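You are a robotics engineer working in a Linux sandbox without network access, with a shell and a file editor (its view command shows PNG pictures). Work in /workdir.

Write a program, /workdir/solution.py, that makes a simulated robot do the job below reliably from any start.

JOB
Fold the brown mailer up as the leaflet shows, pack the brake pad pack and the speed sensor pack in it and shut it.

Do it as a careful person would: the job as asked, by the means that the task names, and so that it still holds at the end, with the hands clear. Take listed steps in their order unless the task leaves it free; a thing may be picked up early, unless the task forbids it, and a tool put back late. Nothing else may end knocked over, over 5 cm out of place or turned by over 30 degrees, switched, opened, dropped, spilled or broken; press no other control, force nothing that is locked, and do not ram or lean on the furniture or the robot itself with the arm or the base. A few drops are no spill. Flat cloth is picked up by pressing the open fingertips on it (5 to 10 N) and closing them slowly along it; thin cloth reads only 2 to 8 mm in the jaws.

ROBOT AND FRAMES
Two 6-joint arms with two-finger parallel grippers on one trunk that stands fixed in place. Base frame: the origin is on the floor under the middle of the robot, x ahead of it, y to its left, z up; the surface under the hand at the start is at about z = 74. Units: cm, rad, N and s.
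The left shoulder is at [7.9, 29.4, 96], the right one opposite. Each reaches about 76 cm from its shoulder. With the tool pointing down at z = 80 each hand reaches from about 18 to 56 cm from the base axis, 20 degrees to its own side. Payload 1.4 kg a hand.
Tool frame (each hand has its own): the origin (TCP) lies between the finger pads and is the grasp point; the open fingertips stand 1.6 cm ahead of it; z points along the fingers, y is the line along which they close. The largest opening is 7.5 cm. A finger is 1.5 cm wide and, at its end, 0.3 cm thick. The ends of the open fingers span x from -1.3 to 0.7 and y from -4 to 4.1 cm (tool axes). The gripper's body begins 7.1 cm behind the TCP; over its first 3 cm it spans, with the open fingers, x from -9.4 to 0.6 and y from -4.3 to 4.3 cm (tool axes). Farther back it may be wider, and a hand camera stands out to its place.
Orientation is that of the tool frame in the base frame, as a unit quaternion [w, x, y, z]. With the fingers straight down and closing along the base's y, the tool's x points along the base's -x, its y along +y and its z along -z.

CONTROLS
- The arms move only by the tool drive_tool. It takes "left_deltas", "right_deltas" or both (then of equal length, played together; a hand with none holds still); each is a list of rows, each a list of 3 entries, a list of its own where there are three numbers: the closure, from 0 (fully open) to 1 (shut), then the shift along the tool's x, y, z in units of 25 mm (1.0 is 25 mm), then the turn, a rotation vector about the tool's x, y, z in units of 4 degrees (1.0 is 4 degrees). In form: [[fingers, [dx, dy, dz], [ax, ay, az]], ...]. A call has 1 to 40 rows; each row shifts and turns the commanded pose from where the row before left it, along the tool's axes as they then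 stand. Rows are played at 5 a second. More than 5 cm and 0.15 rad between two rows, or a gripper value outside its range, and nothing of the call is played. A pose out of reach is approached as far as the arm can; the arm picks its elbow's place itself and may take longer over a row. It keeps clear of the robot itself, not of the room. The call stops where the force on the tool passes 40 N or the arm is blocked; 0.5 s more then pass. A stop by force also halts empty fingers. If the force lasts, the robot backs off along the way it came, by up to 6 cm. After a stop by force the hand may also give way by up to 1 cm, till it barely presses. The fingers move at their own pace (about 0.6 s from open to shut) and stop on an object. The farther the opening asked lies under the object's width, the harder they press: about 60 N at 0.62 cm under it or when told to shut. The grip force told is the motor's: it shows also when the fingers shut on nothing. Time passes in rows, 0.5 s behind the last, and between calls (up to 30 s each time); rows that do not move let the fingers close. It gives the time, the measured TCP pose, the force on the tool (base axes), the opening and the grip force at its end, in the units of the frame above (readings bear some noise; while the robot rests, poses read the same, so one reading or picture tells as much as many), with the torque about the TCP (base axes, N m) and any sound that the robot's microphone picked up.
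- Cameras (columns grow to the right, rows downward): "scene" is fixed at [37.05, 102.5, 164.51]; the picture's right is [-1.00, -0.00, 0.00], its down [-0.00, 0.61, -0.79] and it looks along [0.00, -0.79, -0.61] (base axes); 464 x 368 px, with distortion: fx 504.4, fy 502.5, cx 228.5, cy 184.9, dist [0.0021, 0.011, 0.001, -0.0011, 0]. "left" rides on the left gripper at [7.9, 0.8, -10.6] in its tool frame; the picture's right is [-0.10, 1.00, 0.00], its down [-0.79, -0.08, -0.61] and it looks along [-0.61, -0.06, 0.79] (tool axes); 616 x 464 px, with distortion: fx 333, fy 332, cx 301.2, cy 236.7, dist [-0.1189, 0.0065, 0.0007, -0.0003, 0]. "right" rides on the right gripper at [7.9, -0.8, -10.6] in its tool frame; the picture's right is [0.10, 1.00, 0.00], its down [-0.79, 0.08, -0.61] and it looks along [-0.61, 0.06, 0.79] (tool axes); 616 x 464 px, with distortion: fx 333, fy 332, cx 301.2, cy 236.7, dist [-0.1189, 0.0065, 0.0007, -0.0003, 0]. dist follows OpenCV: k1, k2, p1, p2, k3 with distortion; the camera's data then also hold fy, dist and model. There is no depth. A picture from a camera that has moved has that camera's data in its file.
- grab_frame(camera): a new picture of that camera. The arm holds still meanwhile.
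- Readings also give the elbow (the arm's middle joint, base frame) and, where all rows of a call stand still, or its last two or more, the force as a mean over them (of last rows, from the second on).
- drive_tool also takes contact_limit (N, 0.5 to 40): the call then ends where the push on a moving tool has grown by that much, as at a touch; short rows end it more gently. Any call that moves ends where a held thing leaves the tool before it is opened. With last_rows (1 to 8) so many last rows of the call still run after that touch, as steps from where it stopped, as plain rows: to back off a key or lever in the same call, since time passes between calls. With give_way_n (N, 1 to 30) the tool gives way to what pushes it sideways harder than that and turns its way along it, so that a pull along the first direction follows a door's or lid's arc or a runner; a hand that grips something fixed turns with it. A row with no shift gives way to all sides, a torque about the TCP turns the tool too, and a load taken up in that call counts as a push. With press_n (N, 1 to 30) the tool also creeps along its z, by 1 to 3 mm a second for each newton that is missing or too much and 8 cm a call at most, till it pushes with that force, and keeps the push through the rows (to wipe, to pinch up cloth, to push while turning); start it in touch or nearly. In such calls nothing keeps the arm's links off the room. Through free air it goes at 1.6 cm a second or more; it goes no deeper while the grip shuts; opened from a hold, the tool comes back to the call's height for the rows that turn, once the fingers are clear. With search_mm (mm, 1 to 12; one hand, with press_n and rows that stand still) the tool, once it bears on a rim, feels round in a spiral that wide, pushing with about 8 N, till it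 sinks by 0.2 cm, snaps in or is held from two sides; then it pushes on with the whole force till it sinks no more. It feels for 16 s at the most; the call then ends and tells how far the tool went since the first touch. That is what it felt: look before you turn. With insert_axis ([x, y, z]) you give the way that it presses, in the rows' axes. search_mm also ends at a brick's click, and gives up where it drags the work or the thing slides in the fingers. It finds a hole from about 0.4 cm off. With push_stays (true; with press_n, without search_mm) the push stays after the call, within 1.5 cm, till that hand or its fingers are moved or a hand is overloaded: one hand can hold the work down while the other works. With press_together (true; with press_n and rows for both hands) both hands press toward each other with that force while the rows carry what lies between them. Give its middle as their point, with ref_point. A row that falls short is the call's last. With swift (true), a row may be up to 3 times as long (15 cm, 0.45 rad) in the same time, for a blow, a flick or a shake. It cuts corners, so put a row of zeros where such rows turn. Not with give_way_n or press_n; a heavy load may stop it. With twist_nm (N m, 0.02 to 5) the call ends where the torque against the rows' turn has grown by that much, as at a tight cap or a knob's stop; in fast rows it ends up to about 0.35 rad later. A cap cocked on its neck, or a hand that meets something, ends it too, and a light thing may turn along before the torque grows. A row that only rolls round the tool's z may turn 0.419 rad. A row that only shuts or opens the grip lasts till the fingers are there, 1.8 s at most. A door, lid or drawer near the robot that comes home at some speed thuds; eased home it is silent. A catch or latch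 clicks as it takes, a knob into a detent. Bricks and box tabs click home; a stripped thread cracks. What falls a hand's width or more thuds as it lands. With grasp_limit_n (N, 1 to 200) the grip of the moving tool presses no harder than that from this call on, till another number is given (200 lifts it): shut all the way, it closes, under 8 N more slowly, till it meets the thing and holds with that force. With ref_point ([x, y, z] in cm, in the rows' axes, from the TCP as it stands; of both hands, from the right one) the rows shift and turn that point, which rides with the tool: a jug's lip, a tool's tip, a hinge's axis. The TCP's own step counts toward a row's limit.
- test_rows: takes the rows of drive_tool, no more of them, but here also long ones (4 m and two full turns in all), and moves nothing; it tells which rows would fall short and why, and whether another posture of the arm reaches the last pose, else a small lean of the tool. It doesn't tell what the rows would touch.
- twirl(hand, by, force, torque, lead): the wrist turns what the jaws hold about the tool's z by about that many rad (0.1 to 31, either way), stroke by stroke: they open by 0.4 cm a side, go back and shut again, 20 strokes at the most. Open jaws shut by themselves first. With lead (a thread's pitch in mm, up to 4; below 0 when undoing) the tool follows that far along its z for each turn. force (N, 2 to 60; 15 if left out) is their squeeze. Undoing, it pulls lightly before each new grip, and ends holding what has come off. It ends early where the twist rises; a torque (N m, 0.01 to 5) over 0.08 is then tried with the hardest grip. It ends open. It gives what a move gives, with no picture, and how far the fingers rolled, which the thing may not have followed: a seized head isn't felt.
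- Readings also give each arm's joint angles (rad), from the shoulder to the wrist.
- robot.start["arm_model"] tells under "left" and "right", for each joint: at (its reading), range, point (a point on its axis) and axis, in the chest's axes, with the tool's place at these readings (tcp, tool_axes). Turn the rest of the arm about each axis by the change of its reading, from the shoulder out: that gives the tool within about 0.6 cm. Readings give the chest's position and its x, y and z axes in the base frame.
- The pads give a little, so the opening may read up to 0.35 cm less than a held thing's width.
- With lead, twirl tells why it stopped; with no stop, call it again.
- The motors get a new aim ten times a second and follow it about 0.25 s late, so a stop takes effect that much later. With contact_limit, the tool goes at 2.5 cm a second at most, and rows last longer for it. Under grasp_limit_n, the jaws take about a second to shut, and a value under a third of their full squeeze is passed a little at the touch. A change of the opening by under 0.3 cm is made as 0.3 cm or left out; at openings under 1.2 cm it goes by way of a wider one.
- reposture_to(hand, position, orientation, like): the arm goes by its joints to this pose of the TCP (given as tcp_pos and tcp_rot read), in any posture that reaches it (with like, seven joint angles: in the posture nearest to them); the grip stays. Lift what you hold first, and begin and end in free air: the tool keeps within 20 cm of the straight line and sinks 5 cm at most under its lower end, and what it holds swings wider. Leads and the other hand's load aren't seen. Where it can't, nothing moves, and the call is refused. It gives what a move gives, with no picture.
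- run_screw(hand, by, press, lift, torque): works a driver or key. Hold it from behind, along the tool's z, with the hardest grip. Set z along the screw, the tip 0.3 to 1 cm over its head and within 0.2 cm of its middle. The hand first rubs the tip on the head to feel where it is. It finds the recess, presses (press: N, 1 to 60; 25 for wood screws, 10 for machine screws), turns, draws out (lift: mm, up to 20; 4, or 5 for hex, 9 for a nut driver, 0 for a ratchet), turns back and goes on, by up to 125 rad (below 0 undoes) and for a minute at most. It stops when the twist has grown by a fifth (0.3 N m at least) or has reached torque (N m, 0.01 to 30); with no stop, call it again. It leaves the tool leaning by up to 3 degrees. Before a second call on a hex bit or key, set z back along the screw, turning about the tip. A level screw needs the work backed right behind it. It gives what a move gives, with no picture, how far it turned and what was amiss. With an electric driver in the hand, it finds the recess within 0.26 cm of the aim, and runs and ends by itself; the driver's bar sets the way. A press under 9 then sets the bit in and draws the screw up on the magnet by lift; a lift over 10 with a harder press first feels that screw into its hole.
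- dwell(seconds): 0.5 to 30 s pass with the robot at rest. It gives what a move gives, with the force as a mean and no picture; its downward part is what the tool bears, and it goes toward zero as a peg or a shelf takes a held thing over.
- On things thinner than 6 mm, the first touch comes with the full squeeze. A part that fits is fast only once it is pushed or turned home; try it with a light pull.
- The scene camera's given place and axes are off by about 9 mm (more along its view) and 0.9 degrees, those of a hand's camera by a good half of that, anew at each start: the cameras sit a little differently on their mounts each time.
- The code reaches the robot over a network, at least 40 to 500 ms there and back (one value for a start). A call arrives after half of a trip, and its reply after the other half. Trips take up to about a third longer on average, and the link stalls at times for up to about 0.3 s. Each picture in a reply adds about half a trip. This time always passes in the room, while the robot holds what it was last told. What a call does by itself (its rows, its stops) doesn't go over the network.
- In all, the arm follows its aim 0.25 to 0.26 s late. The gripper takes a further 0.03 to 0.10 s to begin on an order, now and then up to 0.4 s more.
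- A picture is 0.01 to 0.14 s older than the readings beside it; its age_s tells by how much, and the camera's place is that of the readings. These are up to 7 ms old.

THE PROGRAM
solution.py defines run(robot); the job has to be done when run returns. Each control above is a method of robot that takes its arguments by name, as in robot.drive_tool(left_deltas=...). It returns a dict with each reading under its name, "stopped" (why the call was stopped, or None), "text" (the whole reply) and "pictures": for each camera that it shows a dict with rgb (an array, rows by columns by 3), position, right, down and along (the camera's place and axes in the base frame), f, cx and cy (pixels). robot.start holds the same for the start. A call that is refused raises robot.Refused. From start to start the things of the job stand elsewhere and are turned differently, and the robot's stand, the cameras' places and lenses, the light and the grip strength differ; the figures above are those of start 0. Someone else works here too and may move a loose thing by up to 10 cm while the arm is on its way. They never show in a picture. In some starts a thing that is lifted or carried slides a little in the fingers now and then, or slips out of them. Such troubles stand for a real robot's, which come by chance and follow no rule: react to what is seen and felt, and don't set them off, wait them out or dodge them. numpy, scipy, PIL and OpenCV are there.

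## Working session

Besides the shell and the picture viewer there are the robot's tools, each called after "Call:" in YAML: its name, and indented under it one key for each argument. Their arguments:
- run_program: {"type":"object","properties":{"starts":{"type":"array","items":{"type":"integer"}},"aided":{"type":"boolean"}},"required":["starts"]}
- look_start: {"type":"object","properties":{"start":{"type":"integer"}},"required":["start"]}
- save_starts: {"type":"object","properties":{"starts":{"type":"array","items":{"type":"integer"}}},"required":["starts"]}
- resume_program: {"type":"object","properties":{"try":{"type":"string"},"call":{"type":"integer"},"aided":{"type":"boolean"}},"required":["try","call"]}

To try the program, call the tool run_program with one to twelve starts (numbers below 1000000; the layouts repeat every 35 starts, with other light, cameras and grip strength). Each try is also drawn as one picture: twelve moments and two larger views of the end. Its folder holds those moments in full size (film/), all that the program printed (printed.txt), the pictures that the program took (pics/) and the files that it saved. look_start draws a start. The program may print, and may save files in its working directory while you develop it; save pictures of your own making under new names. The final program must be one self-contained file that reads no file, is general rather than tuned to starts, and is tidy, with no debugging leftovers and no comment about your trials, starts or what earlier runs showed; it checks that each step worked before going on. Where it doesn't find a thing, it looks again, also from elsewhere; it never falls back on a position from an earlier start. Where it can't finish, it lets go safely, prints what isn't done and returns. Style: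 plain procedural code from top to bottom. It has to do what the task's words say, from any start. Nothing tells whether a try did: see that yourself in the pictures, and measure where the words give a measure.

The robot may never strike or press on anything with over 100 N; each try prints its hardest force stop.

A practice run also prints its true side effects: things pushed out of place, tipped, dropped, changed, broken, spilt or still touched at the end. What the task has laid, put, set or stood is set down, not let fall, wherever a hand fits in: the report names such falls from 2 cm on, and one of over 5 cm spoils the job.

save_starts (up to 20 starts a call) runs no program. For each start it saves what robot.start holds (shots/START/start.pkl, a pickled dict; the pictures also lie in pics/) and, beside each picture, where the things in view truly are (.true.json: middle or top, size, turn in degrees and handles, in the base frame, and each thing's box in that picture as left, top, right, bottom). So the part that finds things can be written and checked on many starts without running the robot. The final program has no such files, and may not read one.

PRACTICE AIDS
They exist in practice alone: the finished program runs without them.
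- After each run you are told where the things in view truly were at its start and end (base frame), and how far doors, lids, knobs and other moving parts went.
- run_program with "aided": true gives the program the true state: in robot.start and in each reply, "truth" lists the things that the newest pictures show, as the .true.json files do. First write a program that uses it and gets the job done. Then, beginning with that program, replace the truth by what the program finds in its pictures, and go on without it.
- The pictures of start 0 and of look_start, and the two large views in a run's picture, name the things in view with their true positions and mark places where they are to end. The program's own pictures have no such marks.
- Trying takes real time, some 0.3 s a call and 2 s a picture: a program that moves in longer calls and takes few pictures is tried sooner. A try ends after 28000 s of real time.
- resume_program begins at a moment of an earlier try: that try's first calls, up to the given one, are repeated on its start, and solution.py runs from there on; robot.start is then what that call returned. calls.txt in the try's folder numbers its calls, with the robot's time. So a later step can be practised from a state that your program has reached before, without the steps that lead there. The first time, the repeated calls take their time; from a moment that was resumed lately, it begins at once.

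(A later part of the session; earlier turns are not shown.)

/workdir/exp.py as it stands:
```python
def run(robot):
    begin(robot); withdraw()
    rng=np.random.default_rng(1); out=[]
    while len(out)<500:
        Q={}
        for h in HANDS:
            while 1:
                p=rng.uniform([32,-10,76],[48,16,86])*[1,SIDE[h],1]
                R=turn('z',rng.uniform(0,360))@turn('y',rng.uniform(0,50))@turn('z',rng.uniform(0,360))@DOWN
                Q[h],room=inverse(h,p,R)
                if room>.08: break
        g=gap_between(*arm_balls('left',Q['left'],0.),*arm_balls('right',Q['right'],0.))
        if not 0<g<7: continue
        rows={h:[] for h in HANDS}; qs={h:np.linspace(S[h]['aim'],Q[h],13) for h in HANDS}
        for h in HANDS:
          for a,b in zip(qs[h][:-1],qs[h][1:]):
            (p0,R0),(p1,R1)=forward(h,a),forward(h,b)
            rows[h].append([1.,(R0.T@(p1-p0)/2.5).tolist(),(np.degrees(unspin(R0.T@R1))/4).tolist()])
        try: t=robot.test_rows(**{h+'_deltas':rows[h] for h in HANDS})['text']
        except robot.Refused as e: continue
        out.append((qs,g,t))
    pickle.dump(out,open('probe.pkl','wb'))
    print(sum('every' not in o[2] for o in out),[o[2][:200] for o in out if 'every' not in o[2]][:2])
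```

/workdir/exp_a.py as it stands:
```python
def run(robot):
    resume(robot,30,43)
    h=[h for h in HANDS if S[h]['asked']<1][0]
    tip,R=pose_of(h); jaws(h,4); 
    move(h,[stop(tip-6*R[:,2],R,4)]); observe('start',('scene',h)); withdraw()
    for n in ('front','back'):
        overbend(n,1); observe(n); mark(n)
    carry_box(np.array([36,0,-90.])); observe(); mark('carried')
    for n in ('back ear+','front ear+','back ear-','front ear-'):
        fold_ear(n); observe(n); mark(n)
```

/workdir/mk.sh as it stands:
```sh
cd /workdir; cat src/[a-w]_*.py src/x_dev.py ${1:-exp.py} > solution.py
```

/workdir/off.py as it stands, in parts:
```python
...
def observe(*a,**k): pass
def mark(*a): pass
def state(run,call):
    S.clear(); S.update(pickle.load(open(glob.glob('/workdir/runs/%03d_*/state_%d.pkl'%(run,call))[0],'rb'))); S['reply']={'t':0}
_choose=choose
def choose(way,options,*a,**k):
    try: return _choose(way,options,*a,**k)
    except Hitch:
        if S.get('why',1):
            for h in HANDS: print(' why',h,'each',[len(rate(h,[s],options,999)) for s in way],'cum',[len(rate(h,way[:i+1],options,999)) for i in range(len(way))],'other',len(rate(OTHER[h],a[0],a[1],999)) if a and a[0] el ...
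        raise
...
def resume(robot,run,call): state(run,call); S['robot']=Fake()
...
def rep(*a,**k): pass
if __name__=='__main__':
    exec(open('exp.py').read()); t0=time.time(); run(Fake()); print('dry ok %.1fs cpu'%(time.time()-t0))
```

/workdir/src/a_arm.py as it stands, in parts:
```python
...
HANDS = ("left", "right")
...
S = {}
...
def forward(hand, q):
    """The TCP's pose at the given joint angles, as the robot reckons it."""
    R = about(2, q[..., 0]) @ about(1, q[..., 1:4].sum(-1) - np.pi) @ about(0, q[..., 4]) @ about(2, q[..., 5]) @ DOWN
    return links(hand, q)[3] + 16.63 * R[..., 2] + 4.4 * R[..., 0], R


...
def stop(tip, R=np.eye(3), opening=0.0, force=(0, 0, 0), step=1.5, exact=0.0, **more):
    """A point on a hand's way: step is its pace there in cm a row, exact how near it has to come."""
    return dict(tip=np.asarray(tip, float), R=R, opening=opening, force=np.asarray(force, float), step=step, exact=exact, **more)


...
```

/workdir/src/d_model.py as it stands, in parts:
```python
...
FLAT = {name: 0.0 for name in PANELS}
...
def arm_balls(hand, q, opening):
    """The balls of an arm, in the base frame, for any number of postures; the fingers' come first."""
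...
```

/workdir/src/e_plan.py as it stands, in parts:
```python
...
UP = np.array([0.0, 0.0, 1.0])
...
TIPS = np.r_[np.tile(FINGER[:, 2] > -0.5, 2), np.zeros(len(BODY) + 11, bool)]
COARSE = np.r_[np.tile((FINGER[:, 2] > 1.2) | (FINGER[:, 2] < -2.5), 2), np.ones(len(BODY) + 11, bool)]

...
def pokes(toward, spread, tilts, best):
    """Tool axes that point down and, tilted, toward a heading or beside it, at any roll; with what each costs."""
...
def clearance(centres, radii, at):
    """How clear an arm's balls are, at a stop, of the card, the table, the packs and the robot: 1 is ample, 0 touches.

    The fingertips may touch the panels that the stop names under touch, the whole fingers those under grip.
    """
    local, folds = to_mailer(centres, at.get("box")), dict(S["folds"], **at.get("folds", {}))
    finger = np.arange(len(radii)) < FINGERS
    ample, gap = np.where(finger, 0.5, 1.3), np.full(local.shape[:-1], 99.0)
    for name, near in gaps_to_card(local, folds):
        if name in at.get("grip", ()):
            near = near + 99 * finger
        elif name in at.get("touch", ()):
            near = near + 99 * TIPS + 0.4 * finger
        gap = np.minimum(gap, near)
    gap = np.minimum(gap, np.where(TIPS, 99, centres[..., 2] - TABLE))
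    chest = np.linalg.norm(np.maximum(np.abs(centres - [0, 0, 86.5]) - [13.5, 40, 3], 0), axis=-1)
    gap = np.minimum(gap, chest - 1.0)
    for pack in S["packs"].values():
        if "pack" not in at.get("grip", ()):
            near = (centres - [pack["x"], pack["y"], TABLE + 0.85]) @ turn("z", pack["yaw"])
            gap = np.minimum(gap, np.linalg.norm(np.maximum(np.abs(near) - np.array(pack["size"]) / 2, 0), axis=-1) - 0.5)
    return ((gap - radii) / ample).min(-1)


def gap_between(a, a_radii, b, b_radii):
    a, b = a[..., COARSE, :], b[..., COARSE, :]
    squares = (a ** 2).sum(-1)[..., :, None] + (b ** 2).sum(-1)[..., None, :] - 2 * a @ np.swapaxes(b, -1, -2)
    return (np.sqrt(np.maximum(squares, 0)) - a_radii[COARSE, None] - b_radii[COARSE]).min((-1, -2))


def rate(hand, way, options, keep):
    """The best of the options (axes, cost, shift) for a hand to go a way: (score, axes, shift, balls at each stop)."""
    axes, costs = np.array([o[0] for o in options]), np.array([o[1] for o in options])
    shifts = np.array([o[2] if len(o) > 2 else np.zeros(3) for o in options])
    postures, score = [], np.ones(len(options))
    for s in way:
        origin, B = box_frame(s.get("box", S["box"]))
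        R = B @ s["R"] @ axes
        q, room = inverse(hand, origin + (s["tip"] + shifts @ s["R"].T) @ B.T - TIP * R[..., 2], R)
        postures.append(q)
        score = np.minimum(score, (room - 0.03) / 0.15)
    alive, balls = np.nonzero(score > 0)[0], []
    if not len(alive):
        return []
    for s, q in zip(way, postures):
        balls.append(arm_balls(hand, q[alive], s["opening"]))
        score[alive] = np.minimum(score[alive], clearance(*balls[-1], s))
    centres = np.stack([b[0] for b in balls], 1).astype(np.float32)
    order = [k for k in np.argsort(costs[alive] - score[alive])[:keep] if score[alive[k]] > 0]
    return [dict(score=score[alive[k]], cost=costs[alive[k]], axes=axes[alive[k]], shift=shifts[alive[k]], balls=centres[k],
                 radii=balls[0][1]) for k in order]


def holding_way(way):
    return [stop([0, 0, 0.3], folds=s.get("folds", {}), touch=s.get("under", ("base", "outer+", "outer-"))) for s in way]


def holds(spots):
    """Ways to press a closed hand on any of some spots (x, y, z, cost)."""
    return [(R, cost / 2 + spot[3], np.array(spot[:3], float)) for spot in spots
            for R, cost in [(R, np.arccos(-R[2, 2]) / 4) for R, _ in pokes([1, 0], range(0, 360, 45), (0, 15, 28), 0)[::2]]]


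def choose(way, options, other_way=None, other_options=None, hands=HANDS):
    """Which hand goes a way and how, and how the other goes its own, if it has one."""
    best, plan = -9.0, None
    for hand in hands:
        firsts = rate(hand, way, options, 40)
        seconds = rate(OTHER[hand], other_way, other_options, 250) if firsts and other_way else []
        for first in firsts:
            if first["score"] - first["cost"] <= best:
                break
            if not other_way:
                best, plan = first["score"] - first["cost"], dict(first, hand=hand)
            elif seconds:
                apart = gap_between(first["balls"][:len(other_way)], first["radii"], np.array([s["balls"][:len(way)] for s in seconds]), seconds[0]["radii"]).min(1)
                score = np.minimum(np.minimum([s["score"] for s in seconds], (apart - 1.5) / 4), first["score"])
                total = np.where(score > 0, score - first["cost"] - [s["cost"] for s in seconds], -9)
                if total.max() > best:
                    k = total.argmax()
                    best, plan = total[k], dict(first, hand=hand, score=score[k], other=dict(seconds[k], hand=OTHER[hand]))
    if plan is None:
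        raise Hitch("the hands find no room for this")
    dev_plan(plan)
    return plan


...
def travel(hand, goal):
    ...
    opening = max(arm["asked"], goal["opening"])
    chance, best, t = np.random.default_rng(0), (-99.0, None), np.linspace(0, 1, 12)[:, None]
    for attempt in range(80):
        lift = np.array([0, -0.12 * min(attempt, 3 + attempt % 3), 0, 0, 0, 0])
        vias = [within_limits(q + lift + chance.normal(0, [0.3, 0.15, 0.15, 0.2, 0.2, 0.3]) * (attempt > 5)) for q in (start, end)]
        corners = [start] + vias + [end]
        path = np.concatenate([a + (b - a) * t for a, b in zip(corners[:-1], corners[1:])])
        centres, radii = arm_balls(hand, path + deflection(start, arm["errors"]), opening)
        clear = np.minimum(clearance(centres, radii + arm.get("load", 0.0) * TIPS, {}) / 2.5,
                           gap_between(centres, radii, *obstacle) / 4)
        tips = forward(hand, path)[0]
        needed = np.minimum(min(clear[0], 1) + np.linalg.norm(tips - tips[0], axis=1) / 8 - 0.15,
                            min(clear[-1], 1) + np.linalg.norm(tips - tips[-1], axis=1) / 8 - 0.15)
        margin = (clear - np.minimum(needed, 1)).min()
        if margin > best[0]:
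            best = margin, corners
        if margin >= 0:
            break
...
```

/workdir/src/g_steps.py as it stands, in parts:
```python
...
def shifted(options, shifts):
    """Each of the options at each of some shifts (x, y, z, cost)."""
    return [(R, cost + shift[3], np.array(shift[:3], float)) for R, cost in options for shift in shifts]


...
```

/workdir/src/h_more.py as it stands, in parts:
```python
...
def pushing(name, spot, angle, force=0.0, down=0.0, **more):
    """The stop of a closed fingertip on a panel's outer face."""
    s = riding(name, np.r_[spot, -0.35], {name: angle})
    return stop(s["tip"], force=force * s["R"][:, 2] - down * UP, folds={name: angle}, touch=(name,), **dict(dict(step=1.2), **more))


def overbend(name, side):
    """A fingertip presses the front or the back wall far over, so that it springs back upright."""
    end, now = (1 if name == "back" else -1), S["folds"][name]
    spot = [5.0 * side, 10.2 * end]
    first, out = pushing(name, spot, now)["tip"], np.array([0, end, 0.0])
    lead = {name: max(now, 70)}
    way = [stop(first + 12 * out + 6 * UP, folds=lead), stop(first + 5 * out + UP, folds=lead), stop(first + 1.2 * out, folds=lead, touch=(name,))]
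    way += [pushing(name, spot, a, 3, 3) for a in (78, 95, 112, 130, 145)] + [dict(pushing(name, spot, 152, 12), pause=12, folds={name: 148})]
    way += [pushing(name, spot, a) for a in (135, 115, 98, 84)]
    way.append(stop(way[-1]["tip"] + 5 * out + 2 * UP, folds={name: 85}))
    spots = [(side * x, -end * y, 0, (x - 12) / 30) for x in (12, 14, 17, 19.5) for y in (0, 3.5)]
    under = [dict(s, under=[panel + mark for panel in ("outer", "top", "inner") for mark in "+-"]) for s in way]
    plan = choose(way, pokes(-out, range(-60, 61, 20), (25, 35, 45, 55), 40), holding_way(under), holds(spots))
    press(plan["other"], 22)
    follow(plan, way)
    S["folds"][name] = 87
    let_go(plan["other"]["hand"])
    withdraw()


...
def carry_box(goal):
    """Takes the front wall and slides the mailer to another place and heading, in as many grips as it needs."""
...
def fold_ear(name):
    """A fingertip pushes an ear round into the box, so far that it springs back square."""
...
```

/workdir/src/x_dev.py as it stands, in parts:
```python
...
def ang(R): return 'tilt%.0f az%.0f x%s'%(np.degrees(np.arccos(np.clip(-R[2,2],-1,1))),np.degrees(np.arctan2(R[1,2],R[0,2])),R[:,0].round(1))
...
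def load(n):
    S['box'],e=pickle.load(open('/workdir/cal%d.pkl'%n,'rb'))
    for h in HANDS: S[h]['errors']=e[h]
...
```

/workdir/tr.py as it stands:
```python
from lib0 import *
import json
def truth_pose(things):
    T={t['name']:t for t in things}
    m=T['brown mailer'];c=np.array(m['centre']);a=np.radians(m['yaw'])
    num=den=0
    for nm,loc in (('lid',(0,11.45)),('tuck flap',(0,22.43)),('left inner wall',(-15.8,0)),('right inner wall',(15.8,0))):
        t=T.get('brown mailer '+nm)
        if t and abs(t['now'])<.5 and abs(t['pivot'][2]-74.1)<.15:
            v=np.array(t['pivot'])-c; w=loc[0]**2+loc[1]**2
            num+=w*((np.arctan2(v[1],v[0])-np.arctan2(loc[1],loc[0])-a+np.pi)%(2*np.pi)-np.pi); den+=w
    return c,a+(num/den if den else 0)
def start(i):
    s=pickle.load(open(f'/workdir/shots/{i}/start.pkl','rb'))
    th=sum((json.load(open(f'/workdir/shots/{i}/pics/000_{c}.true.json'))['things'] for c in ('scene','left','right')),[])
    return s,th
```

Call:
run_program:
  starts: [0]
  aided: true

```text
start 0: the program ran to its end; ended at 72 s after 503 calls; force stops 0; side effects: none; picture: runs/042_start0/film.png
truly, at the start (base frame, cm): brown mailer middle [40.3, 8.5, 74.1], turned 168.0 degrees; brake pad pack middle [36.1, 30.3, 74.8], turned 172.0 degrees; brown mailer inside top [40.3, 8.1, 74.3], turned 168.0 degrees; speed sensor pack middle [41.0, -34.0, 74.8], turned -33.0 degrees; brown mailer lid middle [36.9, -8.1, 74.1], turned to -0.0 degrees (shut 90.0, open 0.0); brown mailer right lid wing middle [26.8, -6.1, 74.1], turned to 0.0 degrees (shut 90.0, open 0.0); brown mailer tuck flap middle [35.3, -16.0, 74.1], turned to -0.0 degrees (shut 90.0, open 0.0); brown mailer back wall middle [38.6, 0.1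, 74.1], turned to -0.0 degrees (shut 90.0, open 0.0); brown mailer right front ear middle [30.8, 19.0, 74.1], turned to -0.0 degrees (shut 90.0, open 0.0); brown mailer right back ear middle [27.4, 2.5, 74.1], turned to 0.0 degrees (shut 90.0, open 0.0); brown mailer front wall middle [42.1, 16.8, 74.1], turned to 0.0 degrees (shut 90.0, open 0.0); brown mailer left lid wing middle [47.0, -10.3, 74.1], turned to 0.0 degrees (shut 90.0, open 0.0); brown mailer right outer wall middle [28.3, 10.9, 74.1], turned to -0.0 degrees (shut 90.0, open 0.0); brown mailer right wall top middle [25.2, 11.6, 74.1], turned to -0.0 degrees (shut 90.0, open 0.0); brown mailer right inner wall middle [22.1, 12.2, 74.1], turned to 0.0 degrees (shut 90.0, open 0.0); brown mailer left back ear middle [49.9, -2.1, 74.1], turned to 0.0 degrees (shut 90.0, open 0.0)
truly, at the end (base frame, cm): brown mailer middle [40.3, 8.5, 74.1], turned 168.0 degrees; brake pad pack middle [36.1, 30.3, 74.8], turned 172.0 degrees; brown mailer inside top [40.3, 8.1, 74.3], turned 168.0 degrees; speed sensor pack middle [41.0, -34.0, 74.8], turned -33.0 degrees; brown mailer right front ear middle [30.8, 19.0, 74.1], turned to -0.0 degrees (shut 90.0, open 0.0); brown mailer tuck flap middle [35.3, -16.0, 74.1], turned to -0.0 degrees (shut 90.0, open 0.0); brown mailer right inner wall middle [22.1, 12.2, 74.1], turned to 0.0 degrees (shut 90.0, open 0.0); brown mailer right wall top middle [25.2, 11.6, 74.1], turned to -0.0 degrees (shut 90.0, open 0.0); brown mailer right outer wall middle [28.3, 10.9, 74.1], turned to -0.0 degrees (shut 90.0, open 0.0); brown mailer front wall middle [42.1, 16.8, 74.1], turned to 0.0 degrees (shut 90.0, open 0.0); brown mailer right lid wing middle [26.8, -6.1, 74.1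], turned to 0.0 degrees (shut 90.0, open 0.0); brown mailer lid middle [36.9, -8.1, 74.1], turned to -0.0 degrees (shut 90.0, open 0.0); brown mailer right back ear middle [27.4, 2.5, 74.1], turned to 0.0 degrees (shut 90.0, open 0.0); brown mailer left lid wing middle [47.0, -10.3, 74.1], turned to 0.0 degrees (shut 90.0, open 0.0); brown mailer left front ear middle [53.3, 14.4, 74.1], turned to -0.0 degrees (shut 90.0, open 0.0); brown mailer back wall middle [38.6, 0.1, 74.1], turned to -0.0 degrees (shut 90.0, open 0.0)
truly, parts that move: brown mailer lid turns from 90 (shut) to 0 (open) degrees: -0 at the start, -0 to -0 on the way, -0 at the end; brown mailer right lid wing turns from 90 (shut) to 0 (open) degrees: 0 at the start, 0 to 0 on the way, 0 at the end; brown mailer tuck flap turns from 90 (shut) to 0 (open) degrees: -0 at the start, -0 to -0 on the way, -0 at the end; brown mailer back wall turns from 90 (shut) to 0 (open) degrees: -0 at the start, -0 to -0 on the way, -0 at the end; brown mailer right front ear turns from 90 (shut) to 0 (open) degrees: -0 at the start, -0 to -0 on the way, -0 at the end; brown mailer right back ear turns from 90 (shut) to 0 (open) degrees: 0 at the start, 0 to 0 on the way, 0 at the end; brown mailer front wall turns from 90 (shut) to 0 (open) degrees: 0 at the start, 0 to 0 on the way, 0 at the end; brown mailer left lid wing turns from 90 (shut) to 0 (open) degrees: 0 at the start, 0 to 0 on the way, 0 at the end
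t0   TRUTH  ([40.3, 8.5, 74.1], 168.0, 0) 
69 ['left hand would fall short: row 11 (row 11: the arm would meet the other arm; short by 0.9 cm and 0.052 rad; another posture of the arm reaches the last pose)\nright hand would fall short: row 11 (row ', 'left hand would fall short: row 9, 11, 12 (row 9: the arm would meet the other arm; short by 3.5 cm and 0.175 rad; another posture of the arm reaches the last pose)\nright hand would fall short: row 9,']
```

```bash
cd /workdir; python3 - <<'E'
from off import *
import re
D=pickle.load(open('runs/042_start0/probe.pkl','rb'))
QL=[];QR=[];Y=[]
for qs,g,t in D:
    m=re.search(r'row (\d+): the arm would meet the other',t); k=int(m.group(1)) if m else None
    if k is None and 'every' not in t: continue
    for i in range(5,13 if k is None else k+1): QL.append(qs['left'][i]);QR.append(qs['right'][i]); Y.append(i==k)
QL,QR,Y=map(np.array,(QL,QR,Y)); print(len(Y),Y.sum())
a,r=arm_balls('left',QL,0.); b,_=arm_balls('right',QR,0.)
g=np.concatenate([gap_between(a[i:i+300],r,b[i:i+300],r) for i in range(0,len(a),300)])
for t in (0,1,2,3,4,5,6): print('mine',t,(g[Y]>t).sum(),(g[~Y]<t).sum())
H=np.array([[0,3.3,-.4,3.5],[0,-3.3,-.4,3.5],[-4.3,0,-7.3,8.3],[8.7,0,-12,3.1]])
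def hull(h,q,H):
    p,R=forward(h,q); return p[:,None]+H[:,:3]@R.transpose(0,2,1)
for s in (1,.85,.7):
  A,B=hull('left',QL,H),hull('right',QR,H); rr=H[:,3]*s
  g2=(np.linalg.norm(A[:,:,None]-B[:,None],axis=-1)-rr[:,None]-rr).min((1,2))
  print(s,[(t,int((g2[Y]>t).sum()),int((g2[~Y]<t).sum())) for t in (-4,-2,0,2,4)])
E
```

```text
3936 69
mine 0 42 20
mine 1 12 101
mine 2 8 192
mine 3 2 299
mine 4 0 423
mine 5 0 577
mine 6 0 741
1 [(-4, 52, 66), (-2, 31, 215), (0, 16, 413), (2, 4, 681), (4, 0, 950)]
0.85 [(-4, 62, 11), (-2, 54, 69), (0, 33, 215), (2, 14, 411), (4, 4, 689)]
0.7 [(-4, 68, 1), (-2, 62, 15), (0, 56, 89), (2, 37, 222), (4, 14, 424)]
```

```bash
cd /workdir; python3 - <<'E'
s=open('src/e_plan.py').read()
s=s.replace('''    chest = np.linalg.norm(np.maximum(np.abs(centres - [0, 0, 86.5]) - [13.5, 40, 3], 0), axis=-1)
    gap = np.minimum(gap, chest - 1.0)
''','')
s=s.replace("of the card, the table, the packs and the robot:","of the card, the table and the packs:")
s=s.replace('''def gap_between(''','''def gap_to_body(hand, q):
    """How far the hull that the robot keeps round a hand is from its chest and shoulders."""
    p, R = forward(hand, q)
    centres = np.abs(p[..., None, :] + HULL[:, :3] @ np.swapaxes(R, -1, -2))
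    chest = np.linalg.norm(np.maximum(np.abs(centres - [0, 0, 83.5]) - [14.6, 40, 1.8], 0), axis=-1)
    shoulder = np.linalg.norm(np.maximum(np.abs(centres - [6.8, 30, 92]) - [0, 0, 5], 0), axis=-1) - 3.7
    return (np.minimum(chest, shoulder) - HULL[:, 3]).min(-1)


def gap_between(''')
s=s.replace("COARSE = np","HULL = np.array([[0, 3.3, -0.4, 3.5], [0, -3.3, -0.4, 3.5], [-4.3, 0, -7.3, 8.5], [8.7, 0, -12.1, 3.5]])\nCOARSE = np")
s=s.replace("score = np.minimum(score, (room - 0.03) / 0.15)","score = np.min([score, (room - 0.03) / 0.15, (gap_to_body(hand, q) - 0.8) / 2.5], 0)")
s=s.replace("(apart - 1.5) / 4","(apart - 2.5) / 3.5")
s=s.replace('''        clear = np.minimum(clearance(centres, radii + arm.get("load", 0.0) * TIPS, {}) / 2.5,
                           gap_between(centres, radii, *obstacle) / 4)''','''        clear = np.min([clearance(centres, radii + arm.get("load", 0.0) * TIPS, {}) / 2.5,
                        gap_between(centres, radii, *obstacle) / 5, gap_to_body(hand, path) / 2.5], 0)''')
open('src/e_plan.py','w').write(s)
E
cp exp_a.py exp.py; python3 off.py | grep -v why; sh mk.sh
```

```text
t6 plan left 0.57 tilt45 az90 x[ 0.9 -0.4 -0.4] | other [12.  0.  0.] tilt15 az-90 x[-0.9  0.5 -0.1]
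t50 plan right 0.61 tilt45 az-90 x[ 1.  0. -0.] | other [17.  -3.5  0. ] tilt28 az90 x[0.  0.9 0.5]
t91 plan right 0.25 tilt90 az130 x[0.8 0.6 0. ] 
t111 plan right 0.78 tilt55 az160 x[-0.6 -0.7  0.4] | other [-6.  0.  0.] tilt90 az70 x[-0.9  0.3  0. ]
t133 plan right 0.42 tilt25 az140 x[-0.6 -0.8 -0. ] | other [-6.  0.  0.] tilt90 az70 x[-0.9  0.3  0. ]
t156 plan left 0.75 tilt55 az20 x[ 0.6 -0.7  0.4] | other [6. 0. 0.] tilt90 az110 x[0.9 0.3 0. ]
t178 plan left 0.42 tilt25 az40 x[ 0.6 -0.8  0. ] | other [6. 0. 0.] tilt90 az110 x[0.9 0.3 0. ]
dry ok 6.3s cpu
```

```bash
cd /workdir; sed -i 's/\[36,0,-90.\]/[39,0,-90.]/' exp.py; python3 off.py | grep -v why; sh mk.sh
```

```text
t6 plan left 0.57 tilt45 az90 x[ 0.9 -0.4 -0.4] | other [12.  0.  0.] tilt15 az-90 x[-0.9  0.5 -0.1]
t50 plan right 0.61 tilt45 az-90 x[ 1.  0. -0.] | other [17.  -3.5  0. ] tilt28 az90 x[0.  0.9 0.5]
t91 plan right 0.42 tilt90 az130 x[0.8 0.6 0. ] 
t91 travel right 79 -0.13
t111 plan right 0.78 tilt55 az160 x[-0.6 -0.7  0.4] | other [-6.  0.  0.] tilt90 az70 x[-0.9  0.3  0. ]
t133 plan right 0.75 tilt45 az180 x[-0.6 -0.5  0.6] | other [-6.  0.  0.] tilt90 az70 x[-0.9  0.3  0. ]
t156 plan left 0.75 tilt55 az20 x[ 0.6 -0.7  0.4] | other [6. 0. 0.] tilt90 az110 x[0.9 0.3 0. ]
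t178 plan left 0.74 tilt45 az0 x[ 0.6 -0.5  0.6] | other [6. 0. 0.] tilt90 az110 x[0.9 0.3 0. ]
dry ok 6.6s cpu
```

Call:
resume_program:
  try: "030_start0"
  call: 43
  aided: true

```text
start 0: the program crashed; ended at 179 s after 28 calls; force stops 0; side effects: mailer right inner is still touched; picture: runs/043_start0/film.png
truly, at the start (base frame, cm): brown mailer middle [40.3, 8.5, 74.1], turned 168.0 degrees; brake pad pack middle [36.1, 30.3, 74.8], turned 172.0 degrees; brown mailer inside top [40.3, 8.1, 74.3], turned 168.0 degrees; speed sensor pack middle [41.0, -34.0, 74.8], turned -33.0 degrees; brown mailer lid middle [36.9, -8.1, 74.1], turned to -0.0 degrees (shut 90.0, open 0.0); brown mailer right lid wing middle [26.8, -6.1, 74.1], turned to 0.0 degrees (shut 90.0, open 0.0); brown mailer tuck flap middle [35.3, -16.0, 74.1], turned to -0.0 degrees (shut 90.0, open 0.0); brown mailer back wall middle [38.6, 0.1, 74.1], turned to -0.0 degrees (shut 90.0, open 0.0); brown mailer right front ear middle [30.8, 19.0, 74.1], turned to -0.0 degrees (shut 90.0, open 0.0); brown mailer right back ear middle [27.4, 2.5, 74.1], turned to 0.0 degrees (shut 90.0, open 0.0); brown mailer front wall middle [42.1, 16.8, 74.1], turned to 0.0 degrees (shut 90.0, open 0.0); brown mailer left lid wing middle [47.0, -10.3, 74.1], turned to 0.0 degrees (shut 90.0, open 0.0); brown mailer right outer wall middle [28.3, 10.9, 74.1], turned to -0.0 degrees (shut 90.0, open 0.0); brown mailer right wall top middle [25.2, 11.6, 74.1], turned to -0.0 degrees (shut 90.0, open 0.0); brown mailer right inner wall middle [22.1, 12.2, 74.1], turned to 0.0 degrees (shut 90.0, open 0.0); brown mailer left back ear middle [49.9, -2.1, 74.1], turned to 0.0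 degrees (shut 90.0, open 0.0)
truly, at the end (base frame, cm): brown mailer middle [40.7, 8.1, 74.2], turned 167.0 degrees; brake pad pack middle [36.1, 30.3, 74.8], turned 172.0 degrees; brown mailer inside top [40.6, 7.7, 74.3], turned 167.0 degrees; speed sensor pack middle [41.0, -34.0, 74.8], turned -33.0 degrees; brown mailer right inner wall middle [22.5, 12.3, 74.1], turned to 0.2 degrees (shut 90.0, open 0.0); brown mailer right wall top middle [25.6, 11.6, 74.1], turned to -0.1 degrees (shut 90.0, open 0.0); brown mailer right outer wall middle [28.8, 10.9, 74.1], turned to -0.0 degrees (shut 90.0, open 0.0); brown mailer right front ear middle [31.0, 16.8, 76.9], turned to -12.4 degrees (shut 90.0, open 0.0); brown mailer right back ear middle [28.0, 3.9, 76.6], turned to 0.8 degrees (shut 90.0, open 0.0); brown mailer front wall middle [42.0, 13.7, 77.0], turned to 88.0 degrees (shut 90.0, open 0.0); brown mailer right lid wing middle [28.1, -0.5, 84.1], turned to 0.4 degrees (shut 90.0, open 0.0); brown mailer back wall middle [39.1, 1.2, 76.7], turned to 60.5 degrees (shut 90.0, open 0.0); brown mailer lid middle [38.2, -2.8, 84.0], turned to 0.1 degrees (shut 90.0, open 0.0); brown mailer tuck flap middle [37.4, -6.6, 91.0], turned to -0.0 degrees (shut 90.0, open 0.0); brown mailer left front ear middle [53.2, 11.7, 76.9], turned to -12.4 degrees (shut 90.0, open 0.0); brown mailer left outer wall middle [52.7, 5.4, 74.2], turned to 0.0 degrees (shut 90.0, open 0.0)
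truly, parts that move: brown mailer lid turns from 90 (shut) to 0 (open) degrees: -0 at the start, -0 to 0.1 on the way, 0.1 at the end; brown mailer right lid wing turns from 90 (shut) to 0 (open) degrees: 0 at the start, 0 to 0.4 on the way, 0.4 at the end; brown mailer tuck flap turns from 90 (shut) to 0 (open) degrees: -0 at the start, -0 to -0 on the way, -0 at the end; brown mailer back wall turns from 90 (shut) to 0 (open) degrees: -0 at the start, -0 to 60.5 on the way, 60.5 at the end; brown mailer right front ear turns from 90 (shut) to 0 (open) degrees: -0 at the start, -27.7 to -0 on the way, -12.4 at the end; brown mailer right back ear turns from 90 (shut) to 0 (open) degrees: 0 at the start, 0 to 0.8 on the way, 0.8 at the end; brown mailer front wall turns from 90 (shut) to 0 (open) degrees: 0 at the start, 0 to 148 on the way, 88 at the end; brown mailer left lid wing turns from 90 (shut) to 0 (open) degrees: 0 at the start, 0 to 0.8 on the way, 0.8 at the end
t106   TRUE start [ 40.72   8.22 167.38] e0.10 front=66 back=60
t109 plan left 0.57 tilt45 az90 x[ 0.9 -0.4 -0.4] | other [12.  0.  0.] tilt15 az-90 x[-0.9  0.5 -0.1]
t168   TRUE front [ 40.7    8.13 167.11] e0.10 front=88 back=60 fe+=-12 fe-=-12
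t168 MARK front call 66
t168 plan right 0.46 tilt45 az-90 x[ 1.  0. -0.] | other [17.  -3.5  0. ] tilt15 az135 x[0.3 1.  0.1]
t179 STOP  ["ached as far as the arm can: row 7 (row 7: the arm would meet the robot's body; short by 0.8 cm and 0.035 rad)"]
Traceback (most recent call last):
  File "solution.py", line 1086, in run
    overbend(n,1); observe(n); mark(n)
    ~~~~~~~~^^^^^
  File "solution.py", line 864, in overbend
    press(plan["other"], 22)
    ~~~~~^^^^^^^^^^^^^^^^^^^
  File "solution.py", line 738, in press
    raise Hitch("the hold on the mailer was stopped")
<run_path>.Hitch: the hold on the mailer was stopped
```

```bash
cd /workdir; python3 - <<'E'
s=open('src/e_plan.py').read()
s=s.replace('''def gap_to_body(hand, q):
    """How far the hull that the robot keeps round a hand is from its chest and shoulders."""
    p, R = forward(hand, q)
    centres = np.abs(p[..., None, :] + HULL[:, :3] @ np.swapaxes(R, -1, -2))
    chest = np.linalg.norm(np.maximum(np.abs(centres - [0, 0, 83.5]) - [14.6, 40, 1.8], 0), axis=-1)''','''def gap_to_body(hand, q):
    """How far the hull that the robot keeps round a hand is from its chest and shoulders."""
    p, R = forward(hand, q)
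    centres = np.abs(p[..., None, :] + HULL[:, :3] @ np.swapaxes(R, -1, -2))
    chest = np.linalg.norm(np.maximum(centres - [14.6, 40, 85.3], 0), axis=-1)''')
s=s.replace("(gap_to_body(hand, q) - 0.8) / 2.5]","(gap_to_body(hand, q) - 0.8 - np.linalg.norm(s[\"force\"]) / 8) / 2.5]")
open('src/e_plan.py','w').write(s)
s=open('src/e_plan.py').read()
s=s.replace('stop([0, 0, 0.3], folds=s.get("folds", {}), touch=','stop([0, 0, 0.3], force=-20 * UP, folds=s.get("folds", {}), touch=')
open('src/e_plan.py','w').write(s)
E
cat > t.py <<'E'
from off import *
state(32,83); S['packs']={}
for xc in (36,39,42,45):
  for name in ('front','back'):
    S['box']=np.array([xc,0,-90.]); side=1
    end, now = (1 if name == "back" else -1), S["folds"][name]
    for sx in (5,8):
      spot = [sx * side, 10.2 * end]
      first, out = pushing(name, spot, now)["tip"], np.array([0, end, 0.0])
      lead = {name: max(now, 70)}
      way = [stop(first + 1.2 * out, folds=lead, touch=(name,))]
      way += [pushing(name, spot, a, 3, 3) for a in (78, 95, 112, 130, 145)]
      o=pokes(-out, range(-80, 81, 20), (15,25, 35, 45, 55), 40)
      for h in HANDS:
        r=rate(h,way,o,999); print(xc,name,sx,h,[len(rate(h,[s],o,999)) for s in way],len(r),('%.2f '%r[0]['score']+ang(r[0]['axes'])) if r else '')
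E
python3 t.py
```

```text
36 front 5 left [75, 123, 162, 208, 238, 262] 68 0.92 tilt15 az90 x[-0.9 -0.5 -0.1]
36 front 5 right [89, 142, 185, 237, 279, 303] 82 0.92 tilt15 az90 x[ 0.9 -0.5 -0.1]
36 front 8 left [66, 83, 125, 180, 217, 240] 38 0.93 tilt15 az50 x[ 0.8 -0.6  0. ]
36 front 8 right [89, 101, 154, 218, 272, 302] 50 0.93 tilt15 az50 x[ 0.8 -0.6  0. ]
36 back 5 left [0, 0, 4, 30, 89, 106] 0 
36 back 5 right [5, 4, 26, 96, 160, 177] 0 
36 back 8 left [0, 0, 3, 25, 72, 91] 0 
36 back 8 right [13, 4, 35, 113, 171, 189] 1 0.06 tilt45 az-150 x[-0.3 -0.7  0.6]
39 front 5 left [162, 215, 253, 277, 286, 283] 141 1.00 tilt15 az90 x[-1.  0. -0.]
39 front 5 right [186, 245, 292, 322, 338, 330] 175 1.00 tilt15 az90 x[ 1. -0.  0.]
39 front 8 left [144, 161, 206, 252, 263, 256] 102 1.00 tilt25 az50 x[ 0.8 -0.6  0. ]
39 front 8 right [189, 187, 250, 296, 326, 332] 123 1.00 tilt25 az50 x[ 0.8 -0.6  0. ]
39 back 5 left [0, 0, 2, 18, 68, 85] 0 
39 back 5 right [3, 0, 14, 75, 127, 142] 0 
39 back 8 left [0, 0, 1, 10, 49, 68] 0 
39 back 8 right [8, 2, 20, 90, 145, 160] 0 
42 front 5 left [252, 276, 283, 279, 272, 264] 215 1.00 tilt35 az90 x[-0.9 -0.4 -0.3]
42 front 5 right [288, 320, 330, 329, 327, 325] 264 1.00 tilt35 az90 x[ 1. -0.  0.]
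42 front 8 left [230, 220, 244, 253, 250, 245] 168 0.94 tilt25 az90 x[-0.9  0.5  0.2]
42 front 8 right [294, 241, 280, 310, 329, 332] 199 1.00 tilt35 az90 x[ 0.9 -0.4 -0.3]
42 back 5 left [0, 0, 0, 7, 39, 56] 0 
42 back 5 right [3, 0, 3, 50, 92, 108] 0 
42 back 8 left [0, 0, 0, 2, 31, 47] 0 
42 back 8 right [5, 0, 5, 61, 102, 127] 0 
45 front 5 left [282, 274, 268, 261, 258, 251] 240 1.00 tilt45 az90 x[-0.9 -0.4 -0.4]
45 front 5 right [332, 322, 324, 324, 325, 322] 301 1.00 tilt45 az90 x[-0.9 -0.4 -0.4]
45 front 8 left [259, 213, 230, 245, 236, 230] 186 1.00 tilt35 az90 x[ 0.5 -0.7 -0.5]
45 front 8 right [329, 242, 281, 309, 326, 324] 215 1.00 tilt45 az90 x[ 0.9 -0.4 -0.4]
45 back 5 left [0, 0, 0, 1, 22, 31] 0 
45 back 5 right [0, 0, 2, 31, 59, 73] 0 
45 back 8 left [0, 0, 0, 1, 17, 25] 0 
45 back 8 right [1, 0, 0, 37, 66, 83] 0 
```

```bash
cd /workdir; cat top.py | head -40; python3 top.py; python3 -c "
from PIL import Image; print(Image.open('v/a.png').size)"
```

```text
from tr import *
from PIL import Image
ims=[]
for i in range(20):
    s,th=start(i); pic=s['pictures']['scene']
    s_=2.2
    im=rectify(pic,np.array([95.,70,74]),np.array([0,-1.,0]),np.array([-1.,0,0]),(0,140),(0,95),s_).copy()
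    px=lambda p:(int((70-p[1])*s_),int((95-p[0])*s_))
    for x in (20,40,60,80): cv2.line(im,px((x,70)),px((x,-70)),(0,255,0),1) if x in(20,60) else None
    for y in (30,-30): cv2.circle(im,px((6,y)),3,(255,255,0),-1)
    cv2.line(im,px((0,0)),px((95,0)),(0,255,0),1)
    c,a=truth_pose(th)
    O=np.array([(9,-11.4),(14.1,-10),(14.1,-6),(21.3,-5),(21.3,5),(14.1,6),(14.1,10),(9,11.4),(13,16),(13,20),(8,22),(7,27.5)])
    O=np.r_[O,O[::-1]*[-1,1]]; Rm=np.array([[np.cos(a),-np.sin(a)],[np.sin(a),np.cos(a)]])
    cv2.polylines(im,[np.array([px(p) for p in O@Rm.T+c[:2]])],True,(255,0,255),1)
    for t in th:
        if t['name'].endswith('pack'): cv2.circle(im,px(t['centre']),6,(255,0,0) if 'brake' in t['name'] else (0,0,255),1)
    cv2.putText(im,str(i),(3,14),0,.55,(255,255,0),2)
    ims.append(im)
M=np.vstack([np.hstack(ims[r*4:r*4+4]) for r in range(5)])
Image.fromarray(M).save('v/a.png'); print(M.shape)
(1045, 1232, 3)
(1232, 1045)
```

View /workdir/v/a.png

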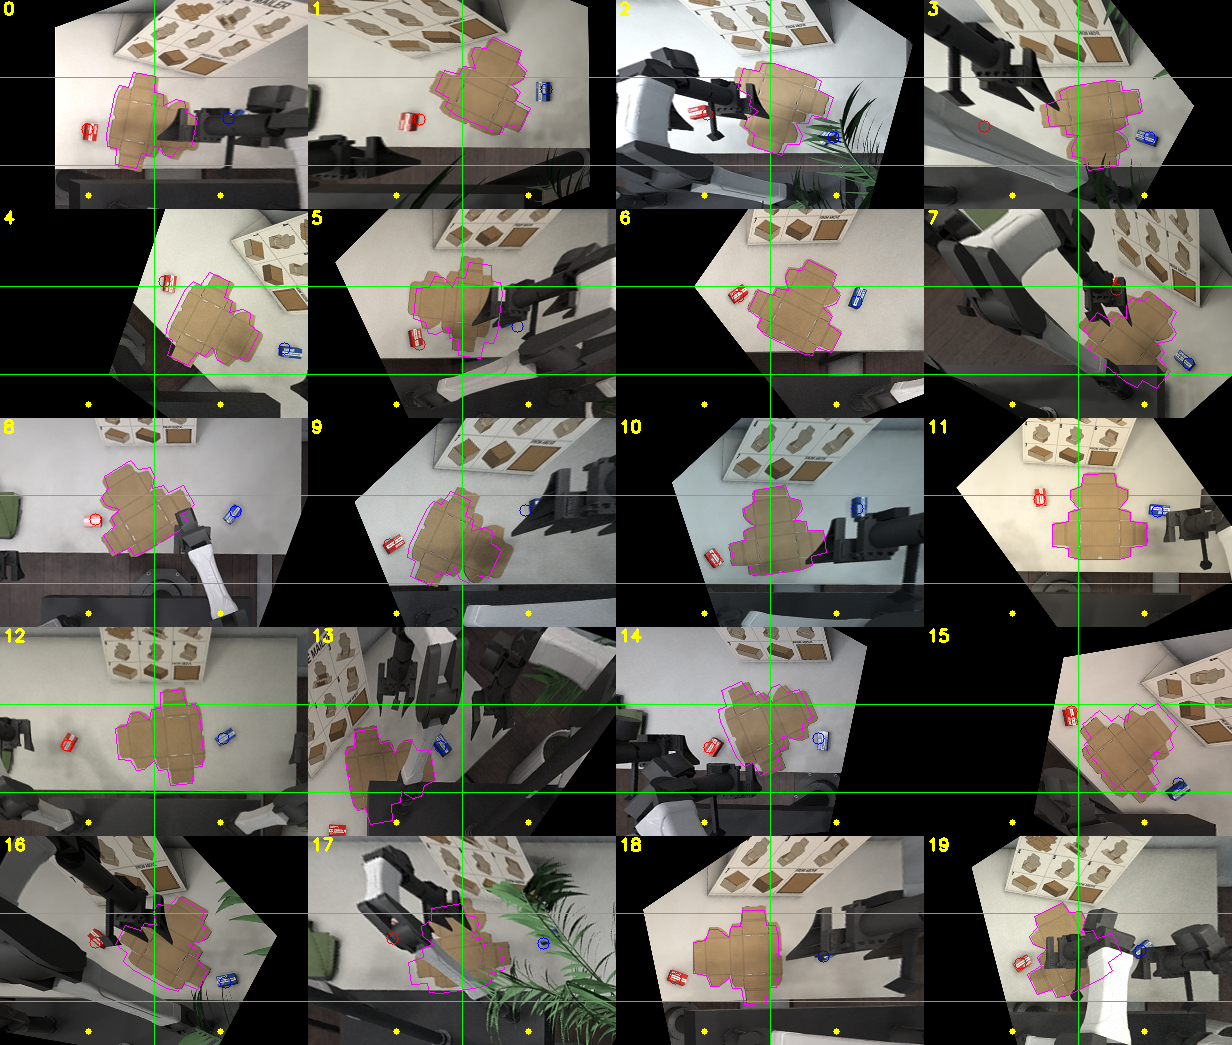

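```bash
cd /workdir; python3 - <<'E'
s=open('src/e_plan.py').read()
a=s.index('def holds'); b=s.index('def choose')
s=s[:a]+'''def holds(spots):
    """Ways to press a closed hand on any of some spots (x, y, z, cost)."""
    return shifted([(R, np.arccos(-R[2, 2]) / 4) for R, _ in pokes([1, 0], range(0, 360, 30), (0, 15, 28, 40), 0)[::2]], spots)


'''+s[b:]
open('src/e_plan.py','w').write(s)
s=open('src/h_more.py').read()
s=s.replace('for x in (12, 14, 17, 19.5) for y in (0, 3.5)]','for x in (8, 12, 14, 17) for y in (0, 3.5)]').replace('(x - 12) / 30','abs(x - 12) / 30')
s=s.replace('under=[panel + mark for panel in ("outer", "top", "inner") for mark in "+-"]','under=["base"] + [panel + mark for panel in ("outer", "top", "inner") for mark in "+-"]')
open('src/h_more.py','w').write(s)
E
cat > exp.py <<'E'
def run(robot):
    resume(robot,43,66)
    for n in ('back',):
        overbend(n,1); observe(n); mark(n)
    carry_box(np.array([39,0,-90.])); observe(); mark('carried')
    for n in ('back ear+','front ear+','back ear-','front ear-'):
        fold_ear(n); observe(n); mark(n)
E
python3 off.py | cut -c1-200; sh mk.sh
```

```text
t0 plan right 0.12 tilt45 az-90 x[ 1.  0. -0.] | other [17.  -3.5  0. ] tilt28 az90 x[0.  0.9 0.5]
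t41 plan right 0.30 tilt90 az130 x[0.8 0.6 0. ] 
t41 travel right 79 -0.23
t61 plan right 0.86 tilt55 az160 x[-0.6 -0.7  0.4] | other [-6.  0.  0.] tilt90 az70 x[-0.9  0.3  0. ]
t83 plan right 0.58 tilt45 az180 x[ 0.6  0.5 -0.6] | other [-6.  0.  0.] tilt90 az70 x[-0.9  0.3  0. ]
 why left each [148, 131, 77, 101, 95, 100, 88, 75, 72, 52, 72, 75, 91, 212] cum [148, 121, 61, 43, 34, 31, 23, 20, 17, 10, 10, 10, 10, 10] other 0
 why right each [0, 0, 0, 0, 0, 0, 2, 10, 17, 15, 16, 9, 1, 0] cum [0, 0, 0, 0, 0, 0, 0, 0, 0, 0, 0, 0, 0, 0] other 1
t108 plan left 0.84 tilt55 az20 x[ 0.6 -0.7  0.4] | other [6. 0. 0.] tilt90 az110 x[0.9 0.3 0. ]
t130 plan left 0.58 tilt45 az0 x[-0.6  0.5 -0.6] | other [6. 0. 0.] tilt90 az110 x[0.9 0.3 0. ]
dry ok 5.9s cpu
```

```bash
cd /workdir; cat >> off.py <<'E'
class Planned(Exception): pass
def score_of(f,n=1):
    """scores of the first n plans that f makes"""
    global dev_plan
    import copy
    got=[]; old=dev_plan; keep=copy.deepcopy({k:v for k,v in S.items() if k!='robot'}); S['why']=0
    def dev_plan(p):
        got.append(p)
        if len(got)>=n: raise Planned
    try: f()
    except (Planned,Hitch): pass
    dev_plan=old; S.pop('hold',None); S.update(keep)
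    return got
E
python3 - <<'E'
s=open('off.py').read()
a=s.index("if __name__"); b=s.index("class Planned")
open('off.py','w').write(s[:a]+s[b:]+s[a:b])
E
cat > t.py <<'E'
from off import *
state(43,66); S['packs']={}
for yaw in (150,165,180,195,210):
  for xc,yc in ((41,0),(41,8),(44,0),(44,8),(47,4)):
    S['box']=np.array([xc,yc,yaw*1.]); o=[]
    S['folds']=dict(FLAT); g=score_of(raise_walls,2); o.append(' '.join('%.2f'%p['score'] for p in g))
    S['folds']=dict(FLAT,front=66,back=60); g=score_of(lambda:overbend('front',1)); o.append(' '.join('%.2f'%p['score'] for p in g))
    S['folds']=dict(FLAT,front=88,back=60); g=score_of(lambda:overbend('back',1)); o.append(' '.join('%.2f %s %s'%(p['score'],p['other']['shift'][:2],ang(p['other']['axes'])[:12]) for p in g))
    print(yaw,xc,yc,' | '.join(o),flush=True)
E
time python3 t.py
```

```text
150 41 0 1.00 1.00 | 0.56 | 0.59 [17.  -3.5] tilt28 az120
150 41 8 1.00 1.00 | 0.19 | 0.59 [17.  -3.5] tilt28 az120
150 44 0 1.00 1.00 | 0.83 | 0.92 [17.  -3.5] tilt15 az150
150 44 8 1.00 1.00 | 0.43 | 0.92 [17.  -3.5] tilt15 az150
150 47 4 1.00 1.00 | 0.96 | 1.00 [17.  -3.5] tilt15 az150
165 41 0 0.44 1.00 | 0.55 | 0.46 [17.  -3.5] tilt28 az90 
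165 41 8 1.00 1.00 | 0.59 | 0.46 [17.  -3.5] tilt28 az90 
165 44 0 0.97 1.00 | 0.86 | 0.60 [17.  -3.5] tilt15 az150
165 44 8 1.00 1.00 | 0.70 | 0.65 [17.  -3.5] tilt15 az150
165 47 4 0.97 1.00 | 1.00 | 1.00 [17.  -3.5] tilt15 az150
180 41 0  | 0.45 | 
180 41 8 0.97 1.00 | 0.47 | 
180 44 0  | 0.86 | 0.00 [12.  0.] tilt40 az150
180 44 8 1.00 1.00 | 0.86 | 0.24 [17.  -3.5] tilt28 az90 
180 47 4  | 1.00 | 0.60 [17.  -3.5] tilt15 az150
195 41 0  | 0.84 | 
195 41 8  | 0.84 | 
195 44 0  | 1.00 | 0.26 [14.  0.] tilt28 az150
195 44 8  | 1.00 | 0.26 [14.  0.] tilt28 az150
195 47 4  | 1.00 | 0.66 [12.  -3.5] tilt40 az180
210 41 0  | 0.99 | 
210 41 8  | 0.99 | 
210 44 0  | 1.00 | 0.27 [12.  -3.5] tilt28 az-15
210 44 8  | 1.00 | 0.38 [12.  -3.5] tilt40 az180
210 47 4  | 1.00 | 0.34 [12.  0.] tilt40 az150
real	2m17.010s
user	2m7.076s
sys	0m8.909s
```

```bash
cd /workdir; cat > exp.py <<'E'
def run(robot):
    resume(robot,43,66)
    carry_box(np.array([43,2,150.]))
    overbend('back',1); observe('back'); mark('back')
    carry_box(np.array([40,0,-90.])); observe(); mark('carried')
    for n in ('back ear+','front ear+','back ear-','front ear-'):
        fold_ear(n); observe(n); mark(n)
E
python3 off.py | grep -v why| cut -c1-200; sh mk.sh
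```

```text
t0 plan left 0.95 tilt90 az90 x[1. 0. 0.] 
t14 plan right 0.68 tilt45 az-90 x[ 1.  0. -0.] | other [17.  -3.5  0. ] tilt15 az150 x[0.  1.  0.1]
t56 plan left 0.95 tilt90 az90 x[1. 0. 0.] 
t68 plan left 1.00 tilt90 az90 x[-1.  0.  0.] 
t85 plan right 0.72 tilt55 az160 x[-0.6 -0.7  0.4] | other [-6.  0.  0.] tilt90 az70 x[-0.9  0.3  0. ]
t107 plan right 0.58 tilt45 az180 x[ 0.6  0.5 -0.6] | other [-6.  0.  0.] tilt90 az70 x[-0.9  0.3  0. ]
t133 plan left 0.76 tilt55 az20 x[ 0.6 -0.7  0.4] | other [6. 0. 0.] tilt90 az110 x[0.9 0.3 0. ]
t155 plan left 0.58 tilt45 az0 x[-0.6  0.5 -0.6] | other [6. 0. 0.] tilt90 az110 x[0.9 0.3 0. ]
dry ok 5.5s cpu
```

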